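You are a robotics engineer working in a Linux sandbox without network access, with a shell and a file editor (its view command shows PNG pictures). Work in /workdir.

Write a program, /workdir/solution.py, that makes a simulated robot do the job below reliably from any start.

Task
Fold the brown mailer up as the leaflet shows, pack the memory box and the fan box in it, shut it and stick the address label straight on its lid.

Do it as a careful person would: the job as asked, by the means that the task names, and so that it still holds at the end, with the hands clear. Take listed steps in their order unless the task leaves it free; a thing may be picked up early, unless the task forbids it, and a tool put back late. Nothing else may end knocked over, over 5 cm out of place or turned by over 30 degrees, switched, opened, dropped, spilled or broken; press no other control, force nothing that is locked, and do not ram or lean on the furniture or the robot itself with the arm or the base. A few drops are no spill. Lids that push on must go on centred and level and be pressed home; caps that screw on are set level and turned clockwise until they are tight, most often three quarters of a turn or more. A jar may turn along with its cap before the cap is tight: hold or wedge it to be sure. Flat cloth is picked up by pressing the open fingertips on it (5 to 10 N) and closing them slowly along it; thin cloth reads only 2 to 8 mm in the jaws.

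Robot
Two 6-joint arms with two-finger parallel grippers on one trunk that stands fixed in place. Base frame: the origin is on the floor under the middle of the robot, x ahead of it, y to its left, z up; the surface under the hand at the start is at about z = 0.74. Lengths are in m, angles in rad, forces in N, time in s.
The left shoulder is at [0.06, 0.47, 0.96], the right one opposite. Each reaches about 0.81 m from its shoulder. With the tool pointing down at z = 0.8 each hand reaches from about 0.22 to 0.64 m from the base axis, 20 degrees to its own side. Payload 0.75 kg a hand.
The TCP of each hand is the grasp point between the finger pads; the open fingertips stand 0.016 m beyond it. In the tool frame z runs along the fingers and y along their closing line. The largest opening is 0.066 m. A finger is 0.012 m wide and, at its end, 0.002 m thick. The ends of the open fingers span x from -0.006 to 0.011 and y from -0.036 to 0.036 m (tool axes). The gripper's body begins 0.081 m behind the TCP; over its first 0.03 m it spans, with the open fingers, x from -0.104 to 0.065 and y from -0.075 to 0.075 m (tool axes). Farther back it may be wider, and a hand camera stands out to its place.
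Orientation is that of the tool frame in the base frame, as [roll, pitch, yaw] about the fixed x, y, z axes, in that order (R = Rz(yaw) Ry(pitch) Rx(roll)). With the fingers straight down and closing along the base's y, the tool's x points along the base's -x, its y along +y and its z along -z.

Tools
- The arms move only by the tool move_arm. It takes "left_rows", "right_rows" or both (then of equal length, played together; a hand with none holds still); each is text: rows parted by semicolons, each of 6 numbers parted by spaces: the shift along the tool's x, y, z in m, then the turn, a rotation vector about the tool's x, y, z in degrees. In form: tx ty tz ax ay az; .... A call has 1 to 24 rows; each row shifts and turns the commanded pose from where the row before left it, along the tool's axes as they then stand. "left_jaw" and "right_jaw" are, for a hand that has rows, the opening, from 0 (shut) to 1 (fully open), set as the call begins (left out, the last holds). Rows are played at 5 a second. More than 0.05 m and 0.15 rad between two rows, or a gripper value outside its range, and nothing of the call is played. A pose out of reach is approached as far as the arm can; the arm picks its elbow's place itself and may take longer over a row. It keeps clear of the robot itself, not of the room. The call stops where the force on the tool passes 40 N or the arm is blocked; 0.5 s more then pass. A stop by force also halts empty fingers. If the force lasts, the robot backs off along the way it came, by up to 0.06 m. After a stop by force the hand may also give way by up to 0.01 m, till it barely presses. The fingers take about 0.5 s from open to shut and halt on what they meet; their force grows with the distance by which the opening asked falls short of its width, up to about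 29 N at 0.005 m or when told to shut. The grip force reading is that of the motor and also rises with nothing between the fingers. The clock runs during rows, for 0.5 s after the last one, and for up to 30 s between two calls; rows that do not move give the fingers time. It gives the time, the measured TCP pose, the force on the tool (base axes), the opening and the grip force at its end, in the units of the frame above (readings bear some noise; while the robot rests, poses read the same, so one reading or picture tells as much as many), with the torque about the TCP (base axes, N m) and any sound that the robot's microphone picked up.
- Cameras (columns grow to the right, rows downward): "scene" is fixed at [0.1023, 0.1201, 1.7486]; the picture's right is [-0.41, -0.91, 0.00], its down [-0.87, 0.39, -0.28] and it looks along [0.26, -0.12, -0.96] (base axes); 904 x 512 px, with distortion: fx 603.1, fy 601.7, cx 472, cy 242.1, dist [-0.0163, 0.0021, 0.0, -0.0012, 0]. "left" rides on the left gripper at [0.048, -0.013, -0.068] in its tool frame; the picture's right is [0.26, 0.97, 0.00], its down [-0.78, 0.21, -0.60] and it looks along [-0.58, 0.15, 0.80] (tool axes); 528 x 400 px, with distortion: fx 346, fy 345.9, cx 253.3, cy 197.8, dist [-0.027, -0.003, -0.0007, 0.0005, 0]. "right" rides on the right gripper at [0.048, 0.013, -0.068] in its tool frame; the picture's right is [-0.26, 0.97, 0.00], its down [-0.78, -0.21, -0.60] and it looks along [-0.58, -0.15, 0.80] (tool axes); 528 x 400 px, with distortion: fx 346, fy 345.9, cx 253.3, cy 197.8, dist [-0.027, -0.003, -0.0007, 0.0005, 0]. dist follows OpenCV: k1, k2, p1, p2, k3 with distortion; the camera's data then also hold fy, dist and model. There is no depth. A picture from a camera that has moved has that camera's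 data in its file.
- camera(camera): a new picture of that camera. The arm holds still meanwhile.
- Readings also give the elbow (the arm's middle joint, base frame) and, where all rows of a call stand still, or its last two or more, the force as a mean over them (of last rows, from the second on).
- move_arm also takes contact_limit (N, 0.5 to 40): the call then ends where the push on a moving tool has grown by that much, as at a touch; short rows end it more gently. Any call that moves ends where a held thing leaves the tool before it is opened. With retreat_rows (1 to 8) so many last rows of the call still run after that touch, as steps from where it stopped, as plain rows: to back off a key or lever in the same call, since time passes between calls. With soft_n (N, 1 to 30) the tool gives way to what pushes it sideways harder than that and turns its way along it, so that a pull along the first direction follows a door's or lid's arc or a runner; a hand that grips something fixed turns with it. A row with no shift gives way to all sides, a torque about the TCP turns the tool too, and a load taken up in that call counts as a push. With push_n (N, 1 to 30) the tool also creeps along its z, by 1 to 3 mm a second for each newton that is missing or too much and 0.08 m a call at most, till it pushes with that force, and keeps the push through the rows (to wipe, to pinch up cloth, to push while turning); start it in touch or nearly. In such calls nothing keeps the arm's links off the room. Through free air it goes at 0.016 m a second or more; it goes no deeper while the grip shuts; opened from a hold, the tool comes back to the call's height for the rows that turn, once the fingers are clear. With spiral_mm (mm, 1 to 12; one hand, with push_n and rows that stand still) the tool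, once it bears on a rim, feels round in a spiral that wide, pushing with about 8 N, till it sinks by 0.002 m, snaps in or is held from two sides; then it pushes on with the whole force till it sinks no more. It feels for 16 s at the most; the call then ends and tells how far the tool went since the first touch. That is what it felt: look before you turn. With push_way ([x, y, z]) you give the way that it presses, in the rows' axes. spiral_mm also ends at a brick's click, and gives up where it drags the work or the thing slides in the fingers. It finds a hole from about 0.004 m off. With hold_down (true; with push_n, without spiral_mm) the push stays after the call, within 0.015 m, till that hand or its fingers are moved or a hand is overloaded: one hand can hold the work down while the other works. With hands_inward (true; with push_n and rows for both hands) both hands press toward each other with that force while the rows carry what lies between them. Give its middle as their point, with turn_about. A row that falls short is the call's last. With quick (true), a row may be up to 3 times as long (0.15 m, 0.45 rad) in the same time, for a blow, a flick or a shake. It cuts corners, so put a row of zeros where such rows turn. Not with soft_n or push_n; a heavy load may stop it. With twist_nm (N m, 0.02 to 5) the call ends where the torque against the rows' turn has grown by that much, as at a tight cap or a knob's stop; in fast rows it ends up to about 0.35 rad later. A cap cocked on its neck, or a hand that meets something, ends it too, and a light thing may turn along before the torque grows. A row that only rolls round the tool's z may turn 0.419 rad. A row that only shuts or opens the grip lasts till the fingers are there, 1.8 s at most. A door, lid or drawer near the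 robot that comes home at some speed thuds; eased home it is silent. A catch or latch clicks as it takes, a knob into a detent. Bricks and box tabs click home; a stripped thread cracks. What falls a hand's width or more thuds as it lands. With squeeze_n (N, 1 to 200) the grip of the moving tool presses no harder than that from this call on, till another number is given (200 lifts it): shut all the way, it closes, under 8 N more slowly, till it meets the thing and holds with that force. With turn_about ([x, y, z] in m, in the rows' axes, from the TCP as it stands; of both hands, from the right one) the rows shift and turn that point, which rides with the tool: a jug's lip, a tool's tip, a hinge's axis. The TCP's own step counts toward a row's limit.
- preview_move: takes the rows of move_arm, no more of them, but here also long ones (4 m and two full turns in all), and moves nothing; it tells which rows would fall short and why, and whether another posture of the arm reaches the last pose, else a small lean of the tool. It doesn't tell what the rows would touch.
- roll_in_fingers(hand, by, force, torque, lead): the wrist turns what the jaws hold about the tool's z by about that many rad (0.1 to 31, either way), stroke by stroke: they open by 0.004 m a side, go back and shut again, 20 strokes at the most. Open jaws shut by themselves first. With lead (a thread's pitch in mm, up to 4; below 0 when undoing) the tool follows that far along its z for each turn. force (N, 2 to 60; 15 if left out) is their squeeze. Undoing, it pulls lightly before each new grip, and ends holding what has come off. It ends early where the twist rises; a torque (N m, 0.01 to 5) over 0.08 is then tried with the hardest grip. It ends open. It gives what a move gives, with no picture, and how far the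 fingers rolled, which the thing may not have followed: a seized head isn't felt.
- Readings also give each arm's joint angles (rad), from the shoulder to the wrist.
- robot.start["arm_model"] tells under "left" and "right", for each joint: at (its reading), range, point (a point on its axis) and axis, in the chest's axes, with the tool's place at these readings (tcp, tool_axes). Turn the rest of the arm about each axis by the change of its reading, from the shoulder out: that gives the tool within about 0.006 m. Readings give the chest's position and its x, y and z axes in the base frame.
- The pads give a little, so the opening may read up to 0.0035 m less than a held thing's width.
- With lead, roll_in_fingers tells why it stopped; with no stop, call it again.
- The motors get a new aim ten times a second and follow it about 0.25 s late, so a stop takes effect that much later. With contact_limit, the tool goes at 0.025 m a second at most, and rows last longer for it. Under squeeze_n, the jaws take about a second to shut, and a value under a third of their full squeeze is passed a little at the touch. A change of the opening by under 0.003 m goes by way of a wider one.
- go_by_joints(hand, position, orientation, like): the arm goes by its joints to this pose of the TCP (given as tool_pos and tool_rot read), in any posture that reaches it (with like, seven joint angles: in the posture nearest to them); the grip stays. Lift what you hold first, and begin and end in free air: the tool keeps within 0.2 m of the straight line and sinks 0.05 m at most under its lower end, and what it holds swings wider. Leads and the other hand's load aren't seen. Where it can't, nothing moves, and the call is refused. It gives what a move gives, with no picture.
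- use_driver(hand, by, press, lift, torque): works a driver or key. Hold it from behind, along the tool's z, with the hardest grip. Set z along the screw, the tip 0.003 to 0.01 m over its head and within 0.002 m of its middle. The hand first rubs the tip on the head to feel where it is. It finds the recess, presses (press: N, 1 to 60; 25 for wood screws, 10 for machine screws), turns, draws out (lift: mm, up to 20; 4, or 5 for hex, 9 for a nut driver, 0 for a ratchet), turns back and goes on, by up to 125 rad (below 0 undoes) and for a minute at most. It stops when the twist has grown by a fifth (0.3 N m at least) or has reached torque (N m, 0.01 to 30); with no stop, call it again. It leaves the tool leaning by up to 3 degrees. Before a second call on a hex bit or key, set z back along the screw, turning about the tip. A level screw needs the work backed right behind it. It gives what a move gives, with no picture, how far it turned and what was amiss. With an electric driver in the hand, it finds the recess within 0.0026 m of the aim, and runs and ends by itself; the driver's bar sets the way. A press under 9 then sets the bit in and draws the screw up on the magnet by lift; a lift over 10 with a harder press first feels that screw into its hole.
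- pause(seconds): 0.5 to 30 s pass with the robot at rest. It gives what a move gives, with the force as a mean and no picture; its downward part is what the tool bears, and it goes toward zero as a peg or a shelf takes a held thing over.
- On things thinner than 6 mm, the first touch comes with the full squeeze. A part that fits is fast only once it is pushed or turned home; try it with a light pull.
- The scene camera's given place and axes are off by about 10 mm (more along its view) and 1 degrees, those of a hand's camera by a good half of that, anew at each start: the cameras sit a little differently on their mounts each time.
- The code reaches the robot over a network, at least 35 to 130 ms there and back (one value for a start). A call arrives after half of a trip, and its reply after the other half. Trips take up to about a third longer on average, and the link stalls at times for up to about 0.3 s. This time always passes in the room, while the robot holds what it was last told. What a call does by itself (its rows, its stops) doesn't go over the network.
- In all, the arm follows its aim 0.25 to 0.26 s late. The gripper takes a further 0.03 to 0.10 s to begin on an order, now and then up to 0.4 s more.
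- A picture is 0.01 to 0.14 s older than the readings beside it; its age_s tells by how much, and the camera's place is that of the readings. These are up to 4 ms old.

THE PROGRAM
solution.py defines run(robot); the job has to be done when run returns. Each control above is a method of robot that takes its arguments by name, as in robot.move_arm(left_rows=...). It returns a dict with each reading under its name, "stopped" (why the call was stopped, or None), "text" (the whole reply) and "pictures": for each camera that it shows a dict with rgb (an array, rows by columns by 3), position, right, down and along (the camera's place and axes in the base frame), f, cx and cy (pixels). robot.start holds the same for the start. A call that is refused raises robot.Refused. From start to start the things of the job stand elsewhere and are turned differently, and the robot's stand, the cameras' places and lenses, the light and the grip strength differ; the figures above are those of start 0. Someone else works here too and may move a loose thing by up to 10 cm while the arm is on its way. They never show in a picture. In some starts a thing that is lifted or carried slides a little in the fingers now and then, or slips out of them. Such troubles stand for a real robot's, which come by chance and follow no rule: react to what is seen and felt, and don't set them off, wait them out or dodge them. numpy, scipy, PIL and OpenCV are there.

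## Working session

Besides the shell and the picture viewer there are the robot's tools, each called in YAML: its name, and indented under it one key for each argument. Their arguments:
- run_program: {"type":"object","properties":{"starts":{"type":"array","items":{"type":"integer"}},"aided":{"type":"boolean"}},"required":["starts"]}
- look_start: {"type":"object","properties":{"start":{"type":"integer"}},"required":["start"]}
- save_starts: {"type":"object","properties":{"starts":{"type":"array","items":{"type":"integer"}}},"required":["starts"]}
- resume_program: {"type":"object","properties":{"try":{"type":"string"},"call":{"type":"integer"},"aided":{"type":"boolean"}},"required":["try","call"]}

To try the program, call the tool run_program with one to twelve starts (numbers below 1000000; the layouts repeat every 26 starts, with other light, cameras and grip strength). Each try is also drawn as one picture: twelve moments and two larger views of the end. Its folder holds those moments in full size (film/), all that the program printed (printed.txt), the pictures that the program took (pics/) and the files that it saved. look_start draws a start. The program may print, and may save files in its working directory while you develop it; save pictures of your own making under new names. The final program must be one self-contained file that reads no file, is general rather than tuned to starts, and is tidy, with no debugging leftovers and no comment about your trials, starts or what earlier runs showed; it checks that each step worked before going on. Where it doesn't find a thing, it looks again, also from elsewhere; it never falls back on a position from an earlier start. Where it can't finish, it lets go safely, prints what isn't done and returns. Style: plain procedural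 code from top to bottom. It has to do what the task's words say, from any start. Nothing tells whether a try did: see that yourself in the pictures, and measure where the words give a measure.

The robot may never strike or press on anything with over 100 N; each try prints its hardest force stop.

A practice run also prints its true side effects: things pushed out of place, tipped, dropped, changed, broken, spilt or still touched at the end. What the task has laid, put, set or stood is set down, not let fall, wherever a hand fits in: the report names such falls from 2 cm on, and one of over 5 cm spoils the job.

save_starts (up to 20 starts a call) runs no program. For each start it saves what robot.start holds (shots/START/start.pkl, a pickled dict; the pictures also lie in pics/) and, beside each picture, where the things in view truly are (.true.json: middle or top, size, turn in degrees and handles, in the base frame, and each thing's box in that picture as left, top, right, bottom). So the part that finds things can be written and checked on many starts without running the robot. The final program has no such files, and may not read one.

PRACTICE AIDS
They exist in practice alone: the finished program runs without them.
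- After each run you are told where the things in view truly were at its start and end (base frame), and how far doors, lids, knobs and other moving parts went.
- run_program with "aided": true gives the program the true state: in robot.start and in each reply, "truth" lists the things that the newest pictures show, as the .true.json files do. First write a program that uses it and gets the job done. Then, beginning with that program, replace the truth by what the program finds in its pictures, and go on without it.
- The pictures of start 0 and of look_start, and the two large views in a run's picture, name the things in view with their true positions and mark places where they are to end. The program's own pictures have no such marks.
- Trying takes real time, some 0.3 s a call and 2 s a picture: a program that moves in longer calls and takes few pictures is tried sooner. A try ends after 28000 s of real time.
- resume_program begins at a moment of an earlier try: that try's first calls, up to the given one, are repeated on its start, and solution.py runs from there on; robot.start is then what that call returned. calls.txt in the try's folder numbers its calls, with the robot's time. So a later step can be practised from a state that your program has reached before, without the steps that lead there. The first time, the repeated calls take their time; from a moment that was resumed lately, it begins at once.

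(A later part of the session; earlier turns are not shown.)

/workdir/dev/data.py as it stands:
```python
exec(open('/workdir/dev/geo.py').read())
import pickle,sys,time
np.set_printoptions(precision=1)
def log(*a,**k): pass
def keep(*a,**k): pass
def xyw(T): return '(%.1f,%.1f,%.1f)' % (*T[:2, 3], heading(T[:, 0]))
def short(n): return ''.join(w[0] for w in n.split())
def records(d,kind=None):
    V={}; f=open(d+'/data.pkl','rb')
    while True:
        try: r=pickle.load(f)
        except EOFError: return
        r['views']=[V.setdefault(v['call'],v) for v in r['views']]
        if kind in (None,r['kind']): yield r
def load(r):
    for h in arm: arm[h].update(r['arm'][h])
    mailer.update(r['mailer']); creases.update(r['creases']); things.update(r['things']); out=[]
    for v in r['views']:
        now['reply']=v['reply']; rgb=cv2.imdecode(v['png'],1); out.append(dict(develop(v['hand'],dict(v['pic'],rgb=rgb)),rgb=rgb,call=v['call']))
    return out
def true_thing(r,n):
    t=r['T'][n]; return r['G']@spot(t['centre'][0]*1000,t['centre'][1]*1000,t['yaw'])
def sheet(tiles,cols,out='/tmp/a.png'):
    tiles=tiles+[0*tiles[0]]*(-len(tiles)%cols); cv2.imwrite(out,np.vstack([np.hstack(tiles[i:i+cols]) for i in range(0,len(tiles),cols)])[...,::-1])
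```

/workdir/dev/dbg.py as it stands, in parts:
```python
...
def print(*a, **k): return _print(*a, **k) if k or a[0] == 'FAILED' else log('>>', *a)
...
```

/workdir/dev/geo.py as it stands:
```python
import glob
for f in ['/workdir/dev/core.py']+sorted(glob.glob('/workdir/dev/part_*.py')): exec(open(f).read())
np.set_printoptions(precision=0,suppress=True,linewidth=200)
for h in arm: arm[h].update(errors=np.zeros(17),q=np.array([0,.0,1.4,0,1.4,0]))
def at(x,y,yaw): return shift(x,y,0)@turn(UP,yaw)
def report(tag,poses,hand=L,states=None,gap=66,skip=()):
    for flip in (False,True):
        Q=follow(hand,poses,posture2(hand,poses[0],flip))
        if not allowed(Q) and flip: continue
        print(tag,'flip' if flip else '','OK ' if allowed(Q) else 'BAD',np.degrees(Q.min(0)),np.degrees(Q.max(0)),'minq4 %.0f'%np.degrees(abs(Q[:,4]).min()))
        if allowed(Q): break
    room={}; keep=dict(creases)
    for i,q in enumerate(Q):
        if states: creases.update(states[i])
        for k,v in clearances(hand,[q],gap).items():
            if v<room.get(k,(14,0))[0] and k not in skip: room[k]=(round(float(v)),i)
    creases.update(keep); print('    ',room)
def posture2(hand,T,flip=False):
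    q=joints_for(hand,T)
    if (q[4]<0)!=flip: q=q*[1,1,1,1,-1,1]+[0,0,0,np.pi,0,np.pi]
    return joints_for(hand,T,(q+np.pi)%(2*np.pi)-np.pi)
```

```bash
cd /workdir; sed -n '/MARK fold_back/,$p' runs/054_start43/log.txt | cut -c1-260 | head -90
```

```text
MARK fold_back 182 clock 380 cpu 15 pics 34
  #185 left back ear l(-60,33,21)e(-5,3,2)F(-3,5,-4)w0.0
#194 look 0.47 0.3s moved (-0.1,9.1,-1.4) err (-0.1,9.1,-1.4) tilt 0 f=93/82 b=88/78 l=-8/1 lbe=86/85 ro=-9/-0 rw=-6/1 BAD
#208 look 0.89 0.4s moved (0.4,-0.8,0.3) err (-0.2,0.4,-0.2) tilt 0 lfe=-9/-8 
  #211 held r(206,-9,4)e(3,-4,-2)F(-3,0,16)w66.1
  #214 left front ear l(-59,-29,19)e(-3,1,-0)F(2,-5,2)w0.1
#224 look 0.92 0.3s moved (1.9,-0.0,0.1) err (0.8,-0.1,-0.1) tilt 0 f=82/80 lfe=92/82 
MARK fold_left_ears 225 clock 482 cpu 18 pics 40
  #236 caught l(-194,-13,43)e(-3,2,4)F(-6,5,-4)w2.2
  #238 swung l(-68,-14,112)e(-4,1,4)F(-2,-5,4)w2.2
#248 look 0.87 0.4s moved (-0.3,-0.8,0.3) err (-0.4,0.9,0.2) tilt 0 lo=45 li=33 
  #251 top l(-96,3,67)e(-0,3,5)F(-0,1,9)w37.8
  #252 forked l(-76,2,23)e(1,2,2)F(1,2,6)w37.8
  #254 pinched l(-89,-0,22)e(1,-0,-1)F(2,-5,1)w8.0
  #256 drawn l(-90,1,15)e(0,1,1)F(1,4,16)w9.0
#264 look 0.90 0.5s moved (-1.8,-11.7,2.8) err (-0.0,0.4,-0.0) tilt 0 lo=52 lt=32 li=60 
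  #267 top l(-103,1,64)e(-7,1,2)F(-2,0,5)w38.3
  #268 forked l(-78,2,22)e(-1,2,1)F(-1,2,4)w38.4
  #270 pinched l(-89,-0,23)e(1,-0,-0)F(3,-5,1)w1.8
  #272 drawn l(-89,2,16)e(1,2,2)F(3,1,15)w2.3
#280 look 0.87 0.4s moved (1.3,-0.3,-0.1) err (0.3,-0.4,-0.1) tilt 0 lfe=93/82 lo=17 lt=53 li=93 
  !! 291 {'stopped': 'stopped in row 9 (right hand): the force on the tool passed its limit at 47 N (the readings are from after the'}
>> Trying again: stopped in row 9 (right hand): the force on the tool passed its limit at 47 N (the readings are from after the stop); the commanded pose is now the measured one
#300 look 0.43 0.4s moved (28.6,17.4,-2.1) err (-37.2,2.6,1.8) tilt 13 f=82/84 b=81/84 l=7/1 lfe=93/82 lo=72 li=157 rfe=-1/-7 ro=1/-46 ri=-0/43 rw=8/0 BAD
  #305 held r(204,-5,4)e(1,0,-2)F(-3,-1,15)w66.0
NOT ALLOWED left [428.  313.8  85.5] [ 24.4  14.1 118.3  -2.7  36.2 173.5]
>> Trying again: the left arm does not reach
#315 look 0.37 0.4s moved (-37.5,1.2,0.4) err (-38.0,2.1,0.4) tilt 13 f=79/83 t=-7/0 lo=81 li=156 lw=-6/1 ri=43/33 BAD
MARK fold_left_side 316 clock 686 cpu 23 pics 50
NOWAY the left hand finds no free way [19. 22. 67. 35. 99. 78.] [ 25.  12. 120.  -3.  38. 175.] [{}, {'left outer': 24}]
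>> Trying again: the left hand finds no free way
#328 look 0.34 0.4s moved (-9.4,5.2,1.4) err (-10.3,4.7,1.4) tilt 12 f=78/83 lo=94 li=157/56 lw=-4/1 ro=-37 rw=13/0 BAD
NOWAY the left hand finds no free way [ 18. -10. 107.  10.  86. -65.] [ 25.  12. 120.  -3.  38. 175.] [{}, {'left outer': 24, 'left inner': 22}]
>> Trying again: the left hand finds no free way
#339 look 0.31 0.3s moved (-32.5,0.8,0.0) err (-32.5,0.8,0.0) tilt 12 lo=76/15 lt=53/58 rfe=-1/-7 BAD
NOWAY the left hand finds no free way [ 15.  -1. 107.  42.  75.  56.] [ 25.  12. 120.  -3.  38. 175.] [{}, {'left inner': 10}]
>> Trying again: the left hand finds no free way
#350 look 0.52 0.4s moved (-7.7,2.6,1.2) err (-7.7,2.6,1.2) tilt 12 b=92/84 l=-16/1 lo=38/15 lt=68/58 ro=-21 rw=-11/0 BAD
NOWAY the left hand finds no free way [ -9.  11.  96.  48.  82. 119.] [ 25.  12. 120.  -3.  38. 175.] [{}, {'left inner': 10}]
>> Trying again: the left hand finds no free way
#362 look 0.44 0.3s moved (-12.0,0.7,0.2) err (-12.0,0.7,0.2) tilt 12 l=-4/1 lo=4 lt=68 rfe=-3/-7 rbe=-11/-17 BAD
NOWAY the left hand finds no free way [  56.    9.   77.  -28.   83. -160.] [ 25.  12. 120.  -3.  38. 175.] [{}, {'left inner': 10}]
>> Trying again: the left hand finds no free way
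#373 look 0.38 0.3s moved (-11.7,0.4,-0.2) err (-11.7,0.4,-0.2) tilt 12 lfe=86/82 lo=3 lt=68 rbe=-11/-17 ro=-18 rt=17 BAD
NOWAY the left hand finds no free way [ 27.  25.  61.  26. 106.  68.] [ 25.  12. 120.  -3.  38. 175.] [{}, {'left inner': 10}]
>> Trying again: the left hand finds no free way
#385 look 0.45 0.3s moved (0.0,1.5,0.3) err (0.0,1.5,0.3) tilt 12 lt=84 li=28 lw=7/1 rfe=30/-7 rbe=-24/-17 ro=-19/-45 BAD
NOWAY the left hand finds no free way [  89.   10.   99.  -60.   84. -137.] [ 25.  12. 120.  -3.  38. 175.] [{}, {'left inner': 10}]
>> Trying again: the left hand finds no free way
#397 look 0.49 0.3s moved (-10.3,1.6,-0.1) err (-10.3,1.6,-0.1) tilt 12 l=-5/1 lo=35/15 lt=72 lw=16/1 rfe=13/-7 rbe=-39/-17 ro=-7/-45 rt=-22/-0 BAD
NOWAY the left hand finds no free way [ 2. 12. 93. 47. 97. 44.] [ 25.  12. 120.  -3.  38. 175.] [{}, {'left inner': 10}]
>> Trying again: the left hand finds no free way
#408 look 0.31 0.3s moved (-12.9,9.2,4.0) err (-12.9,9.2,4.0) tilt 12 f=74/83 lbe=102/84 lo=10 li=63 lw=5/1 rfe=0/-7 ro=-33/-45 rt=-7/-0 ri=18/33 rw=-5/0 BAD
NOWAY the left hand finds no free way [ 57.  14.  76.  -5. 100.  49.] [ 25.  12. 120.  -3.  38. 175.] [{}, {'left inner': 10}]
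>> Trying again: the left hand finds no free way
#419 look 0.40 0.3s moved (-12.2,1.1,-0.4) err (-12.2,1.1,-0.4) tilt 12 f=77/83 l=-4/1 lfe=92/82 lo=-3 lt=71 rbe=-12/-17 ro=-40/-45 rw=-4/0 BAD
         ~~~~^^
  File "solution.py", line 1628, in fold_right_ears
    turn_right_side_out()
    ~~~~~~~~~~~~~~~~~~~^^
  File "solution.py", line 1276, in turn_right_side_out
    with attempt('floor'):
         ~~~~~~~^^^^^^^^^
    return next(self.gen)
  File "solution.py", line 920, in attempt
    raise Failed('it did not work in several tries')
<run_path>.Failed: it did not work in several tries
```

View /workdir/runs/054_start43/film.png

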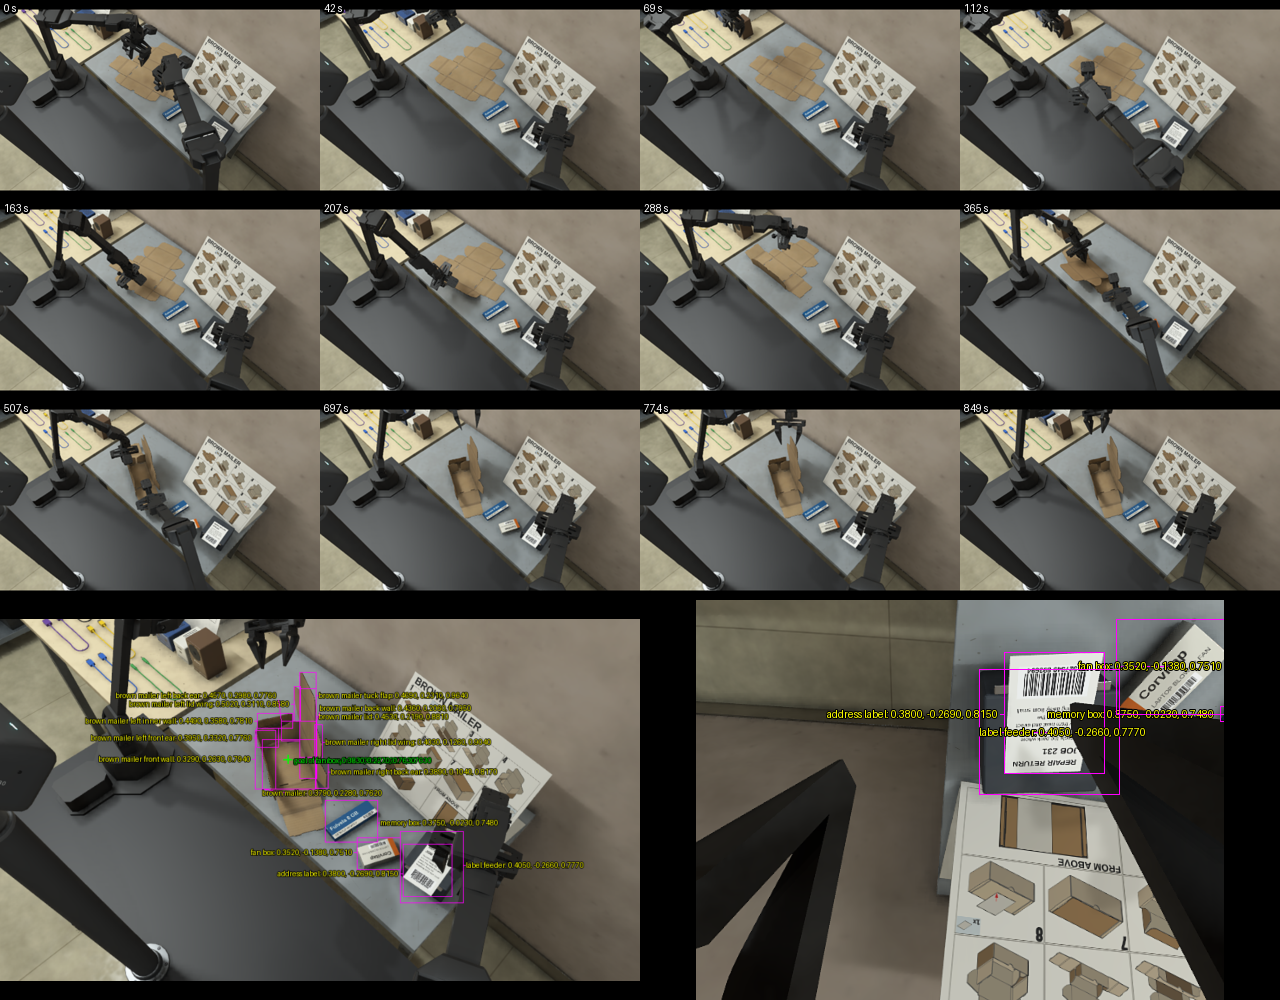

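```bash
cd /workdir; sed -n '/MARK fold_left_ears/,$p' runs/054_start26/log.txt | cut -c1-200 | head -22; python3 - <<'E'
import sys; sys.path.insert(0,'dev')
from data import *
for d in ('054_start26','054_start43'):
    for r in records('runs/'+d,'track'):
        TA=r['TA']
        if TA.get('left outer',0)>5 and r['calls']<330: print(d,r['calls'],{short(k):round(v) for k,v in TA.items() if k.startswith('left') or k in('front','back')})
r=list(records('runs/054_start43','track'))[9]
for k,v in r['T'].items():
    if 'left inner' in k or 'left wall top' in k or k=='brown mailer' or 'tab' in k: print(k,v)
E
```

```text
MARK fold_left_ears 256 clock 541 cpu 20 pics 45
  #267 caught l(-192,-12,39)e(-1,3,0)F(-5,5,-4)w2.0
  #269 swung l(-67,-15,109)e(-3,0,1)F(-3,-6,3)w1.8
#279 look 0.88 0.4s moved (-0.9,-0.9,0.5) err (-1.7,1.2,-0.2) tilt 0 lfe=91/82 lo=46 li=34 
  #282 top l(-96,3,66)e(-0,3,4)F(2,-0,9)w38.3
  #283 forked l(-74,1,22)e(3,1,1)F(1,1,5)w38.3
  #285 pinched l(-88,1,22)e(2,1,-1)F(3,-4,1)w8.2
  #287 drawn l(-89,-0,14)e(1,-0,-0)F(1,3,14)w8.6
#295 look 0.79 0.5s moved (-1.5,-9.1,2.0) err (-1.7,0.6,-0.2) tilt 0 lo=49 li=10/73 BAD
  #299 top l(-94,3,74)e(2,3,12)F(5,-11,28)w38.8
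  !! 300 {'stopped': 'stopped in row 7 (left hand): the force on the tool passed its limit at 49 N (the readings are from after the '}
>> Trying again: stopped in row 7 (left hand): the force on the tool passed its limit at 49 N (the readings are from after the stop); the commanded pose is now the measured one
#309 look 0.90 0.5s moved (-0.3,9.3,-2.1) err (-1.3,1.3,-0.1) tilt 0 lo=52 li=13/64 BAD
  #310 held r(207,-8,4)e(2,0,-0)F(-9,-1,12)w65.5
  #315 top l(-92,3,74)e(4,3,12)F(4,-12,28)w38.1
  !! 316 {'stopped': 'stopped in row 7 (left hand): the force on the tool passed its limit at 46 N (the readings are from after the '}
>> Trying again: stopped in row 7 (left hand): the force on the tool passed its limit at 46 N (the readings are from after the stop); the commanded pose is now the measured one
#325 look 0.87 0.5s moved (3.2,13.0,-3.2) err (-1.2,0.9,-0.2) tilt 0 lfe=91/85 lo=52 li=15/58 rfe=3/-7 BAD
  #326 held r(208,-7,3)e(2,0,-0)F(-2,-0,12)w65.5
  !! 328 {'stopped': 'stopped in row 14 (left hand): the force on the tool passed its limit at 40 N (the readings are from after the'}
>> Trying again: stopped in row 14 (left hand): the force on the tool passed its limit at 40 N (the readings are from after the stop); the commanded pose is now the measured one
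#337 look 0.71 0.3s moved (0.8,8.5,-1.8) err (-3.0,0.7,0.2) tilt 0 lo=48 li=22/54 BAD
brown mailer {'name': 'brown mailer', 'centre': [0.396, 0.295, 0.742], 'size': [0.186, 0.113, 0.003], 'yaw': -114.0, 'tilt': 0, 'foot_top_z': [0.74, 0.743], 'at': 264}
brown mailer left wall top {'name': 'brown mailer left wall top', 'centre': [0.422, 0.353, 0.88], 'moves': 'turns', 'axis': [0.91, -0.41, 0.0], 'pivot': [0.424, 0.356, 0.879], 'now': 51.7, 'shut_open': [90.0, 0.0], 'at': 258}
brown mailer left inner wall {'name': 'brown mailer left inner wall', 'centre': [0.422, 0.352, 0.848], 'handles': [[0.423, 0.354, 0.823]], 'moves': 'turns', 'axis': [0.91, -0.41, 0.0], 'pivot': [0.421, 0.35, 0.882], 'now': 119.0, 'shut_open': [90.0, 0.0], 'at': 258}
```

```bash
cd /workdir; ls runs | tr '\n' ' '; echo; for d in 035 036 037 039; do echo == $d; cat runs/${d}_start*/log.txt 2>/dev/null | cut -c1-330 | tail -22; done
```

```text
003_start1 004_start0 005_start0 006_start0 006_start1 006_start25 007_start0 008_start0 009_start0 010_start0 011_start0 011_start1 011_start25 012_start0 012_start1 012_start25 013_start1 014_start1 015_start1 016_start1 016_start25 017_start0 018_start1 019_start1 020_start0 021_start0 021_start25 022_start0 022_start25 023_start0 024_start0 025_start0 026_start0 027_start0 028_start0 029_start0 030_start0 031_start0 032_start0 033_start0 034_start0 035_start0 036_start0 037_start0 038_start0 039_start0 040_start0 041_start0 042_start0 043_start0 044_start0 045_start0 046_start0 047_start0 048_start0 049_start0 050_start0 051_start0 052_start0 053_start10 053_start12 053_start15 053_start16 053_start2 053_start20 053_start21 053_start3 053_start5 053_start6 053_start7 053_start8 054_start26 054_start33 054_start43 
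== 035
#133 swung l(-136,-15,98)e(-3,0,1)F(-2,7,-2)w1.7 M(0,0,3)y-115t1 liw=48 low=46 lwt=10
#134 swung l(-68,-15,109)e(-4,-0,1)F(-2,-5,3)w1.7 M(-1,-0,3)y-115t1 lbe=90 lfe=90 liw=34 low=90 lwt=5
#136 swung l(-135,-15,106)e(-0,-0,0)F(4,-3,1)w1.7 M(-0,-1,3)y-115t1 lbe=87 lfe=84 liw=30 low=56 lwt=2
#139 raised l(-135,-34,143)e(-1,-1,1)F(-2,6,-2)w23.6 r(205,-5,5)e(2,-1,-1)F(-2,1,18)w66.1 M(0,-0,2)y-115t0 liw=28 low=50
MARK raised 139
#142 outer l(-105,0,115)e(-3,0,2)F(-2,8,-1)w61.8 M(0,-0,1)y-115t0 lbe=89 lfe=89 liw=33 low=88
#143 inner l(-82,0,75)e(-3,0,2)F(-1,-0,4)w61.7 M(0,-0,1)y-115t0 fw=84 liw=81 low=90 lwt=14
MARK leftover 144
#145 110 l(-73,1,62)e(-2,1,2)F(-2,1,5)w49.7 M(0,-0,1)y-115t0 bw=90 liw=98 lwt=12
#146 125 l(-73,0,50)e(0,0,0)F(1,-0,4)w44.6 M(0,-0,1)y-115t0 liw=114 lwt=10
#147 138 l(-77,1,41)e(-1,1,0)F(1,1,4)w39.0 M(0,-0,1)y-115t0 liw=128 low=88
#148 150 l(-81,-0,35)e(-1,-0,1)F(2,-0,4)w32.6 M(0,-0,1)y-115t0 liw=138 low=90
  !! 149 {'stopped': 'stopped in row 1 (left hand): the held thing left the tool; the commanded pose is now the measured one'}
#149 160 l(-85,-1,30)e(0,0,0)F(-0,-0,-1)w25.7 M(-2,0,1)y-115t0 liw=130 lwt=26
  !! 150 {'stopped': 'stopped in row 1 (left hand): the held thing left the tool; the commanded pose is now the measured one'}
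#150 170 l(-88,4,33)e(0,0,0)F(0,-0,-1)w18.7 M(-2,4,2)y-116t0 liw=127 lwt=38
#151 178 l(-90,3,32)e(-1,3,6)F(0,-5,3)w13.7 M(-3,3,1)y-116t0 liw=125 lwt=46
#152 pinched l(-92,3,32)e(-2,3,6)F(1,-4,1)w7.9 M(-0,3,2)y-115t0 liw=123 lwt=56
#154 opened l(-91,4,32)e(-1,4,6)F(0,0,2)w30.1 M(-11,4,1)y-116t0 liw=114 low=89 lwt=39
   back 88.5
#157 end l(-94,-5,100)e(-3,5,6)F(-1,7,-2)w30.2 r(203,-5,6)e(2,-1,0)F(0,0,-1)w66.1 M(0,0,1)y-114t0 lbe=87 lfe=84 liw=77 low=52 lwt=25
MARK left 157
== 036
#142 outer l(-104,1,88)e(-2,1,2)F(-2,6,-0)w22.3 M(0,-0,1)y-115t0 lbe=89 lfe=89 liw=34 low=87 lwt=4
#143 top l(-98,1,82)e(-8,1,5)F(-3,-1,11)w22.1 M(0,-0,1)y-115t0 liw=50 low=90 lwt=13
#144 top l(-91,4,66)e(-0,4,4)F(1,1,8)w22.5 M(0,-0,1)y-115t0 fw=84 low=86 lwt=76
MARK leftover 145
#146 56 l(-84,2,57)e(1,2,1)F(-0,-0,4)w21.2 M(0,-0,1)y-115t0 bw=90 liw=60 low=90 lwt=82
#147 48 l(-84,1,48)e(2,1,-0)F(-1,-1,4)w23.3 M(0,-0,1)y-115t0 lwt=91
#148 38 l(-84,2,41)e(1,2,3)F(1,1,6)w22.2 M(0,-0,1)y-115t0 liw=63 lwt=93
#149 26 l(-84,3,29)e(1,3,3)F(1,2,6)w22.7 M(0,-0,1)y-115t0 liw=68
#150 16 l(-84,5,23)e(2,5,7)F(1,-3,15)w23.7 M(0,-0,1)y-115t0
#151 pinched l(-84,5,22)e(2,5,6)F(1,-4,16)w23.4 M(0,-0,1)y-115t0
#153 opened l(-83,2,15)e(3,2,-1)F(1,2,4)w30.2 M(0,-0,1)y-115t0
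   back 90.0
#156 end l(-87,-14,93)e(-1,2,-1)F(-1,6,-2)w30.3 r(205,-5,5)e(3,-1,-1)F(-0,-0,18)w66.1 M(0,-0,2)y-115t0 lbe=88 lfe=84 liw=39 low=60 lwt=58
MARK left 156
== 037
#146 wide l(-78,1,63)e(-1,1,1)F(-1,6,-1)w37.4 M(0,-0,1)y-115t0 bw=90 liw=46 low=90 lwt=68
#147 45 l(-77,2,46)e(0,2,1)F(0,1,6)w37.8 M(0,-0,1)y-115t0 liw=52 lwt=82
#148 30 l(-77,2,32)e(-0,2,2)F(0,2,4)w37.6 M(0,-0,1)y-115t0 liw=54 lwt=90
#149 20 l(-77,1,22)e(0,1,2)F(-1,0,4)w37.6 M(0,-0,1)y-115t0 liw=60
#150 closing l(-84,-0,21)e(6,-0,-1)F(5,-6,2)w22.9 M(0,-0,1)y-115t0 liw=74
#151 closed l(-84,-0,21)e(6,-0,-1)F(4,-6,2)w23.0 M(0,-0,1)y-115t0
#152 hard l(-91,-0,21)e(-1,-0,-1)F(-0,-3,1)w8.6 M(0,-0,2)y-115t0 liw=110 lwt=70
#153 soft l(-91,-0,21)e(-1,-0,-1)F(2,-3,1)w8.7 M(0,-0,2)y-115t0
  !! 154 {'heard': 'click, click'}
#154 down l(-91,-0,14)e(-1,-0,-0)F(0,2,12)w8.8 M(0,-0,2)y-115t0 liw=100 lwt=80
#156 opened l(-91,2,14)e(-1,2,0)F(2,3,-4)w22.0 M(0,-0,2)y-115t0
#158 end l(-90,-17,93)e(0,-1,1)F(-1,5,-3)w22.0 M(0,-0,2)y-115t0
MARK left 158
== 039
#207 upright l(127,-0,116)e(3,-0,3)F(2,-5,2)w38.5 M(2,1,1)y68t0 riw=14 row=70 rwt=26
#208 top l(97,-2,67)e(1,-2,5)F(-1,-1,11)w38.5 M(2,-0,1)y68t0 rfe=89 riw=23 row=85 rwt=87
#209 forked l(79,-1,23)e(2,-1,2)F(2,-1,4)w38.1 M(2,-0,1)y68t0 riw=52 row=90 rwt=97
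#211 pinched l(92,-0,23)e(2,-0,0)F(-1,2,-2)w8.4 M(2,1,2)y68t0 riw=110 rwt=70
  !! 213 {'heard': 'click, click'}
#213 drawn l(93,-1,11)e(3,-1,-3)F(-0,-3,14)w8.6 M(2,1,1)y68t0 riw=97 rwt=83
#216 end l(95,-17,93)e(7,-0,1)F(1,1,-4)w21.5 r(-93,-3,72)e(-2,1,-2)F(-3,-0,21)w66.1 M(0,0,1)y68t0
MARK right 216
```

```bash
cd /workdir/dev; cat part_4find.py part_5boxes.py
```

```text
# ---------------------------------------------------------------- learning the arms' errors on the flat blank

SPREAD = np.array([5] * 3 + [0.01] * 3 + [0.04] * 6 + [4] * 3 + [0.005] * 2)


def sight(view):
    """Finds the camera's pose over the blank from one picture, with weights that tell how sure it is."""
    def moved(x):
        return make(C[:3, 3] + x[:3], spin(x[3:] / 200) @ C[:3, :3])

    C = inv(match([view], 'blank', mailer['pose'], 90, np.arange(-12, 13, 3), 6)[1]) @ camera(view)
    for reach in (20, 16, 12, 7, 4, 3, 2):
        pairs = edges(view, inv(C), FLAT, reach)
        fit = least_squares(lambda x: np.r_[misfit(view, inv(moved(x)), FLAT, pairs), x * reach / 90], np.zeros(6),
                            loss='soft_l1', f_scale=reach / 8, max_nfev=12)
        C = moved(fit.x)
    doubt = 4 * np.linalg.inv(fit.jac.T @ fit.jac) + 0.04 * np.eye(6)
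    view.update(over=C, weights=np.linalg.cholesky(np.linalg.inv(doubt)).T)
    log('%d/%d' % (np.sum(np.abs(fit.fun) < 1), view['sought']), end=' '); keep('sight', [view])
    return np.sum(np.abs(fit.fun) < 1) > max(70, 0.6 * view['sought'])


def fit_errors(views):
    """Takes on the arms' errors and the blank's pose that agree best with the sightings; tells how far each is off."""
    def residuals(x):
        errors, M = {L: x[3:20] * SPREAD, R: x[20:] * SPREAD}, inv(mailer['pose'] @ spot(*x[:3]))
        parts = [x[:3] / 200, x[3:]]
        for view in views:
            C = M @ camera(view, errors[view['hand']])
            parts.append(view['weights'] @ np.r_[(C - view['over'])[:3, 3], 200 * spin_of(C @ inv(view['over']))])
        return np.concatenate(parts)

    fit = least_squares(residuals, np.r_[0, 0, 0, arm[L]['errors'] / SPREAD, arm[R]['errors'] / SPREAD], max_nfev=12)
    arm[L]['errors'], arm[R]['errors'] = fit.x[3:20] * SPREAD, fit.x[20:] * SPREAD
    mailer['pose'] = mailer['pose'] @ spot(*fit.x[:3])
    return np.linalg.norm(fit.fun[37:].reshape(-1, 6), axis=1)


def varied_views(hand, count):
    """Poses that show much of the blank, with the joints as unlike as can be; the steepest view comes first."""
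    options = viewpoints(hand, apply(mailer['pose'], np.vstack(list(SLABS.values()))), (330, 500 if hand == L else 680), 55, 90)
    if not options:
        raise Failed('the %s hand finds no place to look at the blank from' % hand)
    joints = np.array([q for _, q in options]) * (2, 2, 2, 1.5, 1.5, 0.7)
    chosen = [np.argmin([(T @ mount(hand))[2, 2] for T, _ in options])]
    while len(chosen) < count:
        chosen.append(np.linalg.norm(joints[:, None] - joints[chosen], axis=2).min(1).argmax())
    return [options[i][0] for i in chosen[:1] + sorted(chosen[1:], key=lambda i: joints[i, 5])]


def area(x, y, half):
    return solid([(x + a, y + b) for a in np.linspace(-half, half, 5) for b in np.linspace(-half, half, 5)], 0)


def find_blank():
    views = []
    for x, y in ((430, 320), (430, 200), (430, 450), (540, 320), (330, 320), (430, 60)):
        views.append(view_of(L, area(x, y, 260), (470, 540), 15))
        for chosen in (views[-1:], views):
            mailer['pose'] = match(chosen, 'blank', spot(420, 300, 0), 300, np.arange(0, 360, 4), 8)[1]
            if sight(views[-1]):
                fit_errors(views[-1:])
                return
    raise Failed('the blank is not seen')


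def calibrate():
    for _ in range(3):
        park(R)
        find_blank()
        views = []
        for hand in (L, R):
            park(OTHER[hand])
            for T in varied_views(hand, 10):
                view = view_from(hand, T)
                if sight(view):
                    views.append(view)
                    if sum(view['hand'] == hand for view in views) < 3:
                        fit_errors(views)
        while min(sum(view['hand'] == hand for view in views) for hand in arm) >= 7:
            off = fit_errors(views)
            log('  off', off)
            if off.max() < 7:
                inside = silhouette(views[0], inv(views[0]['over']), FLAT) * views[0]['seen'] > 0
                mailer['warmth'] = np.median(views[0]['colour'][inside, 0])
                mailer['frame'] = shrunk(views[3])
                return views
            views.pop(off.argmax())
    raise Failed('the pictures of the blank do not agree')


# ---------------------------------------------------------------- finding the other things

BOXES = ('memory box', 'fan box')
SHAPES = {'memory box': skin((-70, 70), (-23, 23), (0, 17)),
          'fan box': skin((-48, 48), (-26, 26), (0, 22)),
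          'feeder': skin((-60, 60), (-33, 85), (0, 75)),
          'leaflet': np.r_[solid(oblong(-210, 210, 0, 195), 0), solid(oblong(-210, 210, 130, 195), 265)]}
things = {}


def note(name, pose):
    things[name] = pose
    obstacles[name] = hull(apply(pose, SHAPES[name]))


def find_leaflet(views):
    """The leaflet's foot gives its distance and turn; its leaning sheet, how far it reaches to the sides."""
    _, foot = match(views, 'leaflet', spot(540, -110, -90), 105, np.arange(-15, 15.1, 1.5), 3)
    score, sheet = match(views, 'leaflet', foot @ turn((1, 0, 0), 62), 120, [0], 3)
    return score, foot @ shift((inv(foot) @ sheet)[0, 3], 0, 0)


def survey(*names):
    """Looks over the table until all these things are found."""
    names = list(names)
    for hand, places in ((R, [(470, 60), (450, -90), (420, -240)]), (L, [(440, 100), (430, 260), (400, 450)]),
                         (R, [(330, 0), (540, -60), (330, -220), (500, -340)])):
        park(OTHER[hand])
        views = [view_of(hand, area(x, y, 170), (380, 450), 15) for x, y in places]
        for name in names[:]:
            score, pose = find_leaflet(views) if name == 'leaflet' else search(views, name, spot(430, places[1][1], 0), 360)
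            seen_thing(name, score, pose, views)
            if score > LOOKS[name][1]:
                note(name, pose)
                names.remove(name)
        if not names:
            return
    raise Failed('not found: ' + ', '.join(names))


def locate(hand, name):
    """Looks straight down on a thing; tells whether it still lies where it was thought to."""
    park(OTHER[hand])
    before = things[name]
    view = view_of(hand, apply(before, 1.3 * SHAPES[name]), (230, 280), 8)
    score, pose = search([view], name, before, 40, 30)
    seen_thing(name, score, pose, [view])
    if score > LOOKS[name][1]:
        note(name, pose)
        return apart(before, pose) < 25
    survey(name)
    return False


def find_mailer():
    score, things['table'] = match(calibrate(), 'table', spot(500, 160, 0), 140, np.arange(-6, 7), 5)
    log('table %.2f' % score, xyw(things['table']))
    if score < LOOKS['table'][1]:
        raise Failed('the edges of the table are not seen')
    obstacles['beyond'] = hull(apply(things['table'], solid(oblong(-80, 300, 545, 800), 0, 125)))


def find_things():
    survey(*SHAPES)


# ---------------------------------------------------------------- carrying the boxes

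def easy(hand, T, name):
    return posture(hand, T)[4] > 0 and ease(hand, [behind(T, 45), T], 66, [name, 'other arm']) > 2


# Where a box is hard to get at, the jaws may stand a little turned or leaning; they bring it into line as they shut.
SLANTS = [np.eye(4), turn(UP, 20), turn(UP, -20),
          *[shift(0, 0, 3) @ turn((1, 0, 0), lean, (0, 0, 10)) for lean in (7, -7)]]
TILTS = (0, 20, -20, 35, -35, 48, -48)
MIDDLE = spot(310, 30, 0)


def grasps(hand, name, pose, tilts, slants):
    """The ways in which a hand can take a box across its width: the box's slant, and the hand in the box's frame."""
    ways = ((slant, tool((0, 0, 6), roll, tilt)) for slant in slants for tilt in tilts for roll in (0, 180))
    return [(slant, hold) for slant, hold in ways if easy(hand, pose @ slant @ hold, name)]


def confirm(hand, name, pose):
    """Checks in the hand's own picture that a box is where it is thought to be."""
    view = picture(hand)
    score, seen = match([view], name, pose, 20, np.arange(-6, 7, 2), 1)
    seen_thing(name, score, seen, [view], pose)
    return score > 0.3 and apart(pose, seen) < 5


def in_hand(hand, name):
    return abs(width(hand) - np.ptp(SHAPES[name][:, 1])) < 5


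def take_box(hand, name, slant, hold):
    T = things[name] @ slant @ hold
    travel(hand, behind(T, 45), 66)
    if not confirm(hand, name, things[name]):
        raise Failed('the %s is not where it was' % name)
    settle(hand, T, 1.5, (1, 1, 0))
    if apart(where(hand), T) > 6:
        raise Failed('the fingers do not get round the ' + name)
    grip(hand, 0)
    tell('took ' + name, [hand])
    if not in_hand(hand, name):
        raise Failed('the %s is not in the hand' % name)
    move(hand, above(T, 22), step=8)
    arm[hand]['load'] = apply(inv(hold), SHAPES[name])


def set_down(hand, name, hold, place):
    arm[hand]['load'] = np.zeros((0, 3))
    note(name, above(level(place), place[2, 3]))
    settle(hand, above(place @ hold, 6))
    move(hand, above(aim(hand), -6), step=3)
    tell('set ' + name, [hand])
    grip(hand, width(hand) + 8)
    move(hand, behind(aim(hand), 45), step=12)


def bring_box(hand, name, slant, hold, pose):
    """Takes a box through the air to a pose. If it slides in the fingers it is laid back, to be taken afresh."""
    take_box(hand, name, slant, hold)
    with suppress(Failed):
        travel(hand, pose @ hold)
        if confirm(hand, name, where(hand) @ inv(hold)) and in_hand(hand, name):
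            return
    if in_hand(hand, name):
        travel(hand, above(things[name] @ slant @ hold, 30))
        set_down(hand, name, hold, things[name] @ slant)
    raise Failed('the %s slipped in the fingers' % name)


def free_places(name):
    """Places on the table where a box keeps off all else, beginning with those that both hands reach best."""
    taken = [planes for key, planes in obstacles.items() if key != name]
    taken += [planes @ inv(placed(key)) for key, planes in BODIES.items()]
    grid = [(x, y) for x in range(250, 580, 15) for y in range(-330, 160, 15)]
    for x, y in sorted(grid, key=lambda p: apart(shift(*p, 0), MIDDLE)):
        for yaw in (90, 60, 120, 30, 150, 0):
            points = apply(spot(x, y, yaw), SHAPES[name])
            on_table = np.all(np.abs(apply(inv(things['table']), points))[:, :2] < (255, 480))
            if on_table and all(outside(points, planes).min() > 22 for planes in taken):
                yield spot(x, y, yaw)


def shift_box(hand, name, suits):
    """Lays a box at the first free place that suits and that the hand can bring it to; tells whether there is one."""
    ways = grasps(hand, name, things[name], TILTS, SLANTS)
    ways = [way for i, way in enumerate(ways) if not any(np.allclose(way[1], hold) for _, hold in ways[:i])]
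    if ways and not locate(hand, name):
        return True
    for place in filter(suits, islice(free_places(name), 600 if ways else 0)):
        for (slant, hold), end in product(ways, (place, place @ turn(UP, 180))):
            if easy(hand, end @ hold, name):
                bring_box(hand, name, slant, hold, above(end, 22))
                set_down(hand, name, hold, end)
                return True
    return False
```

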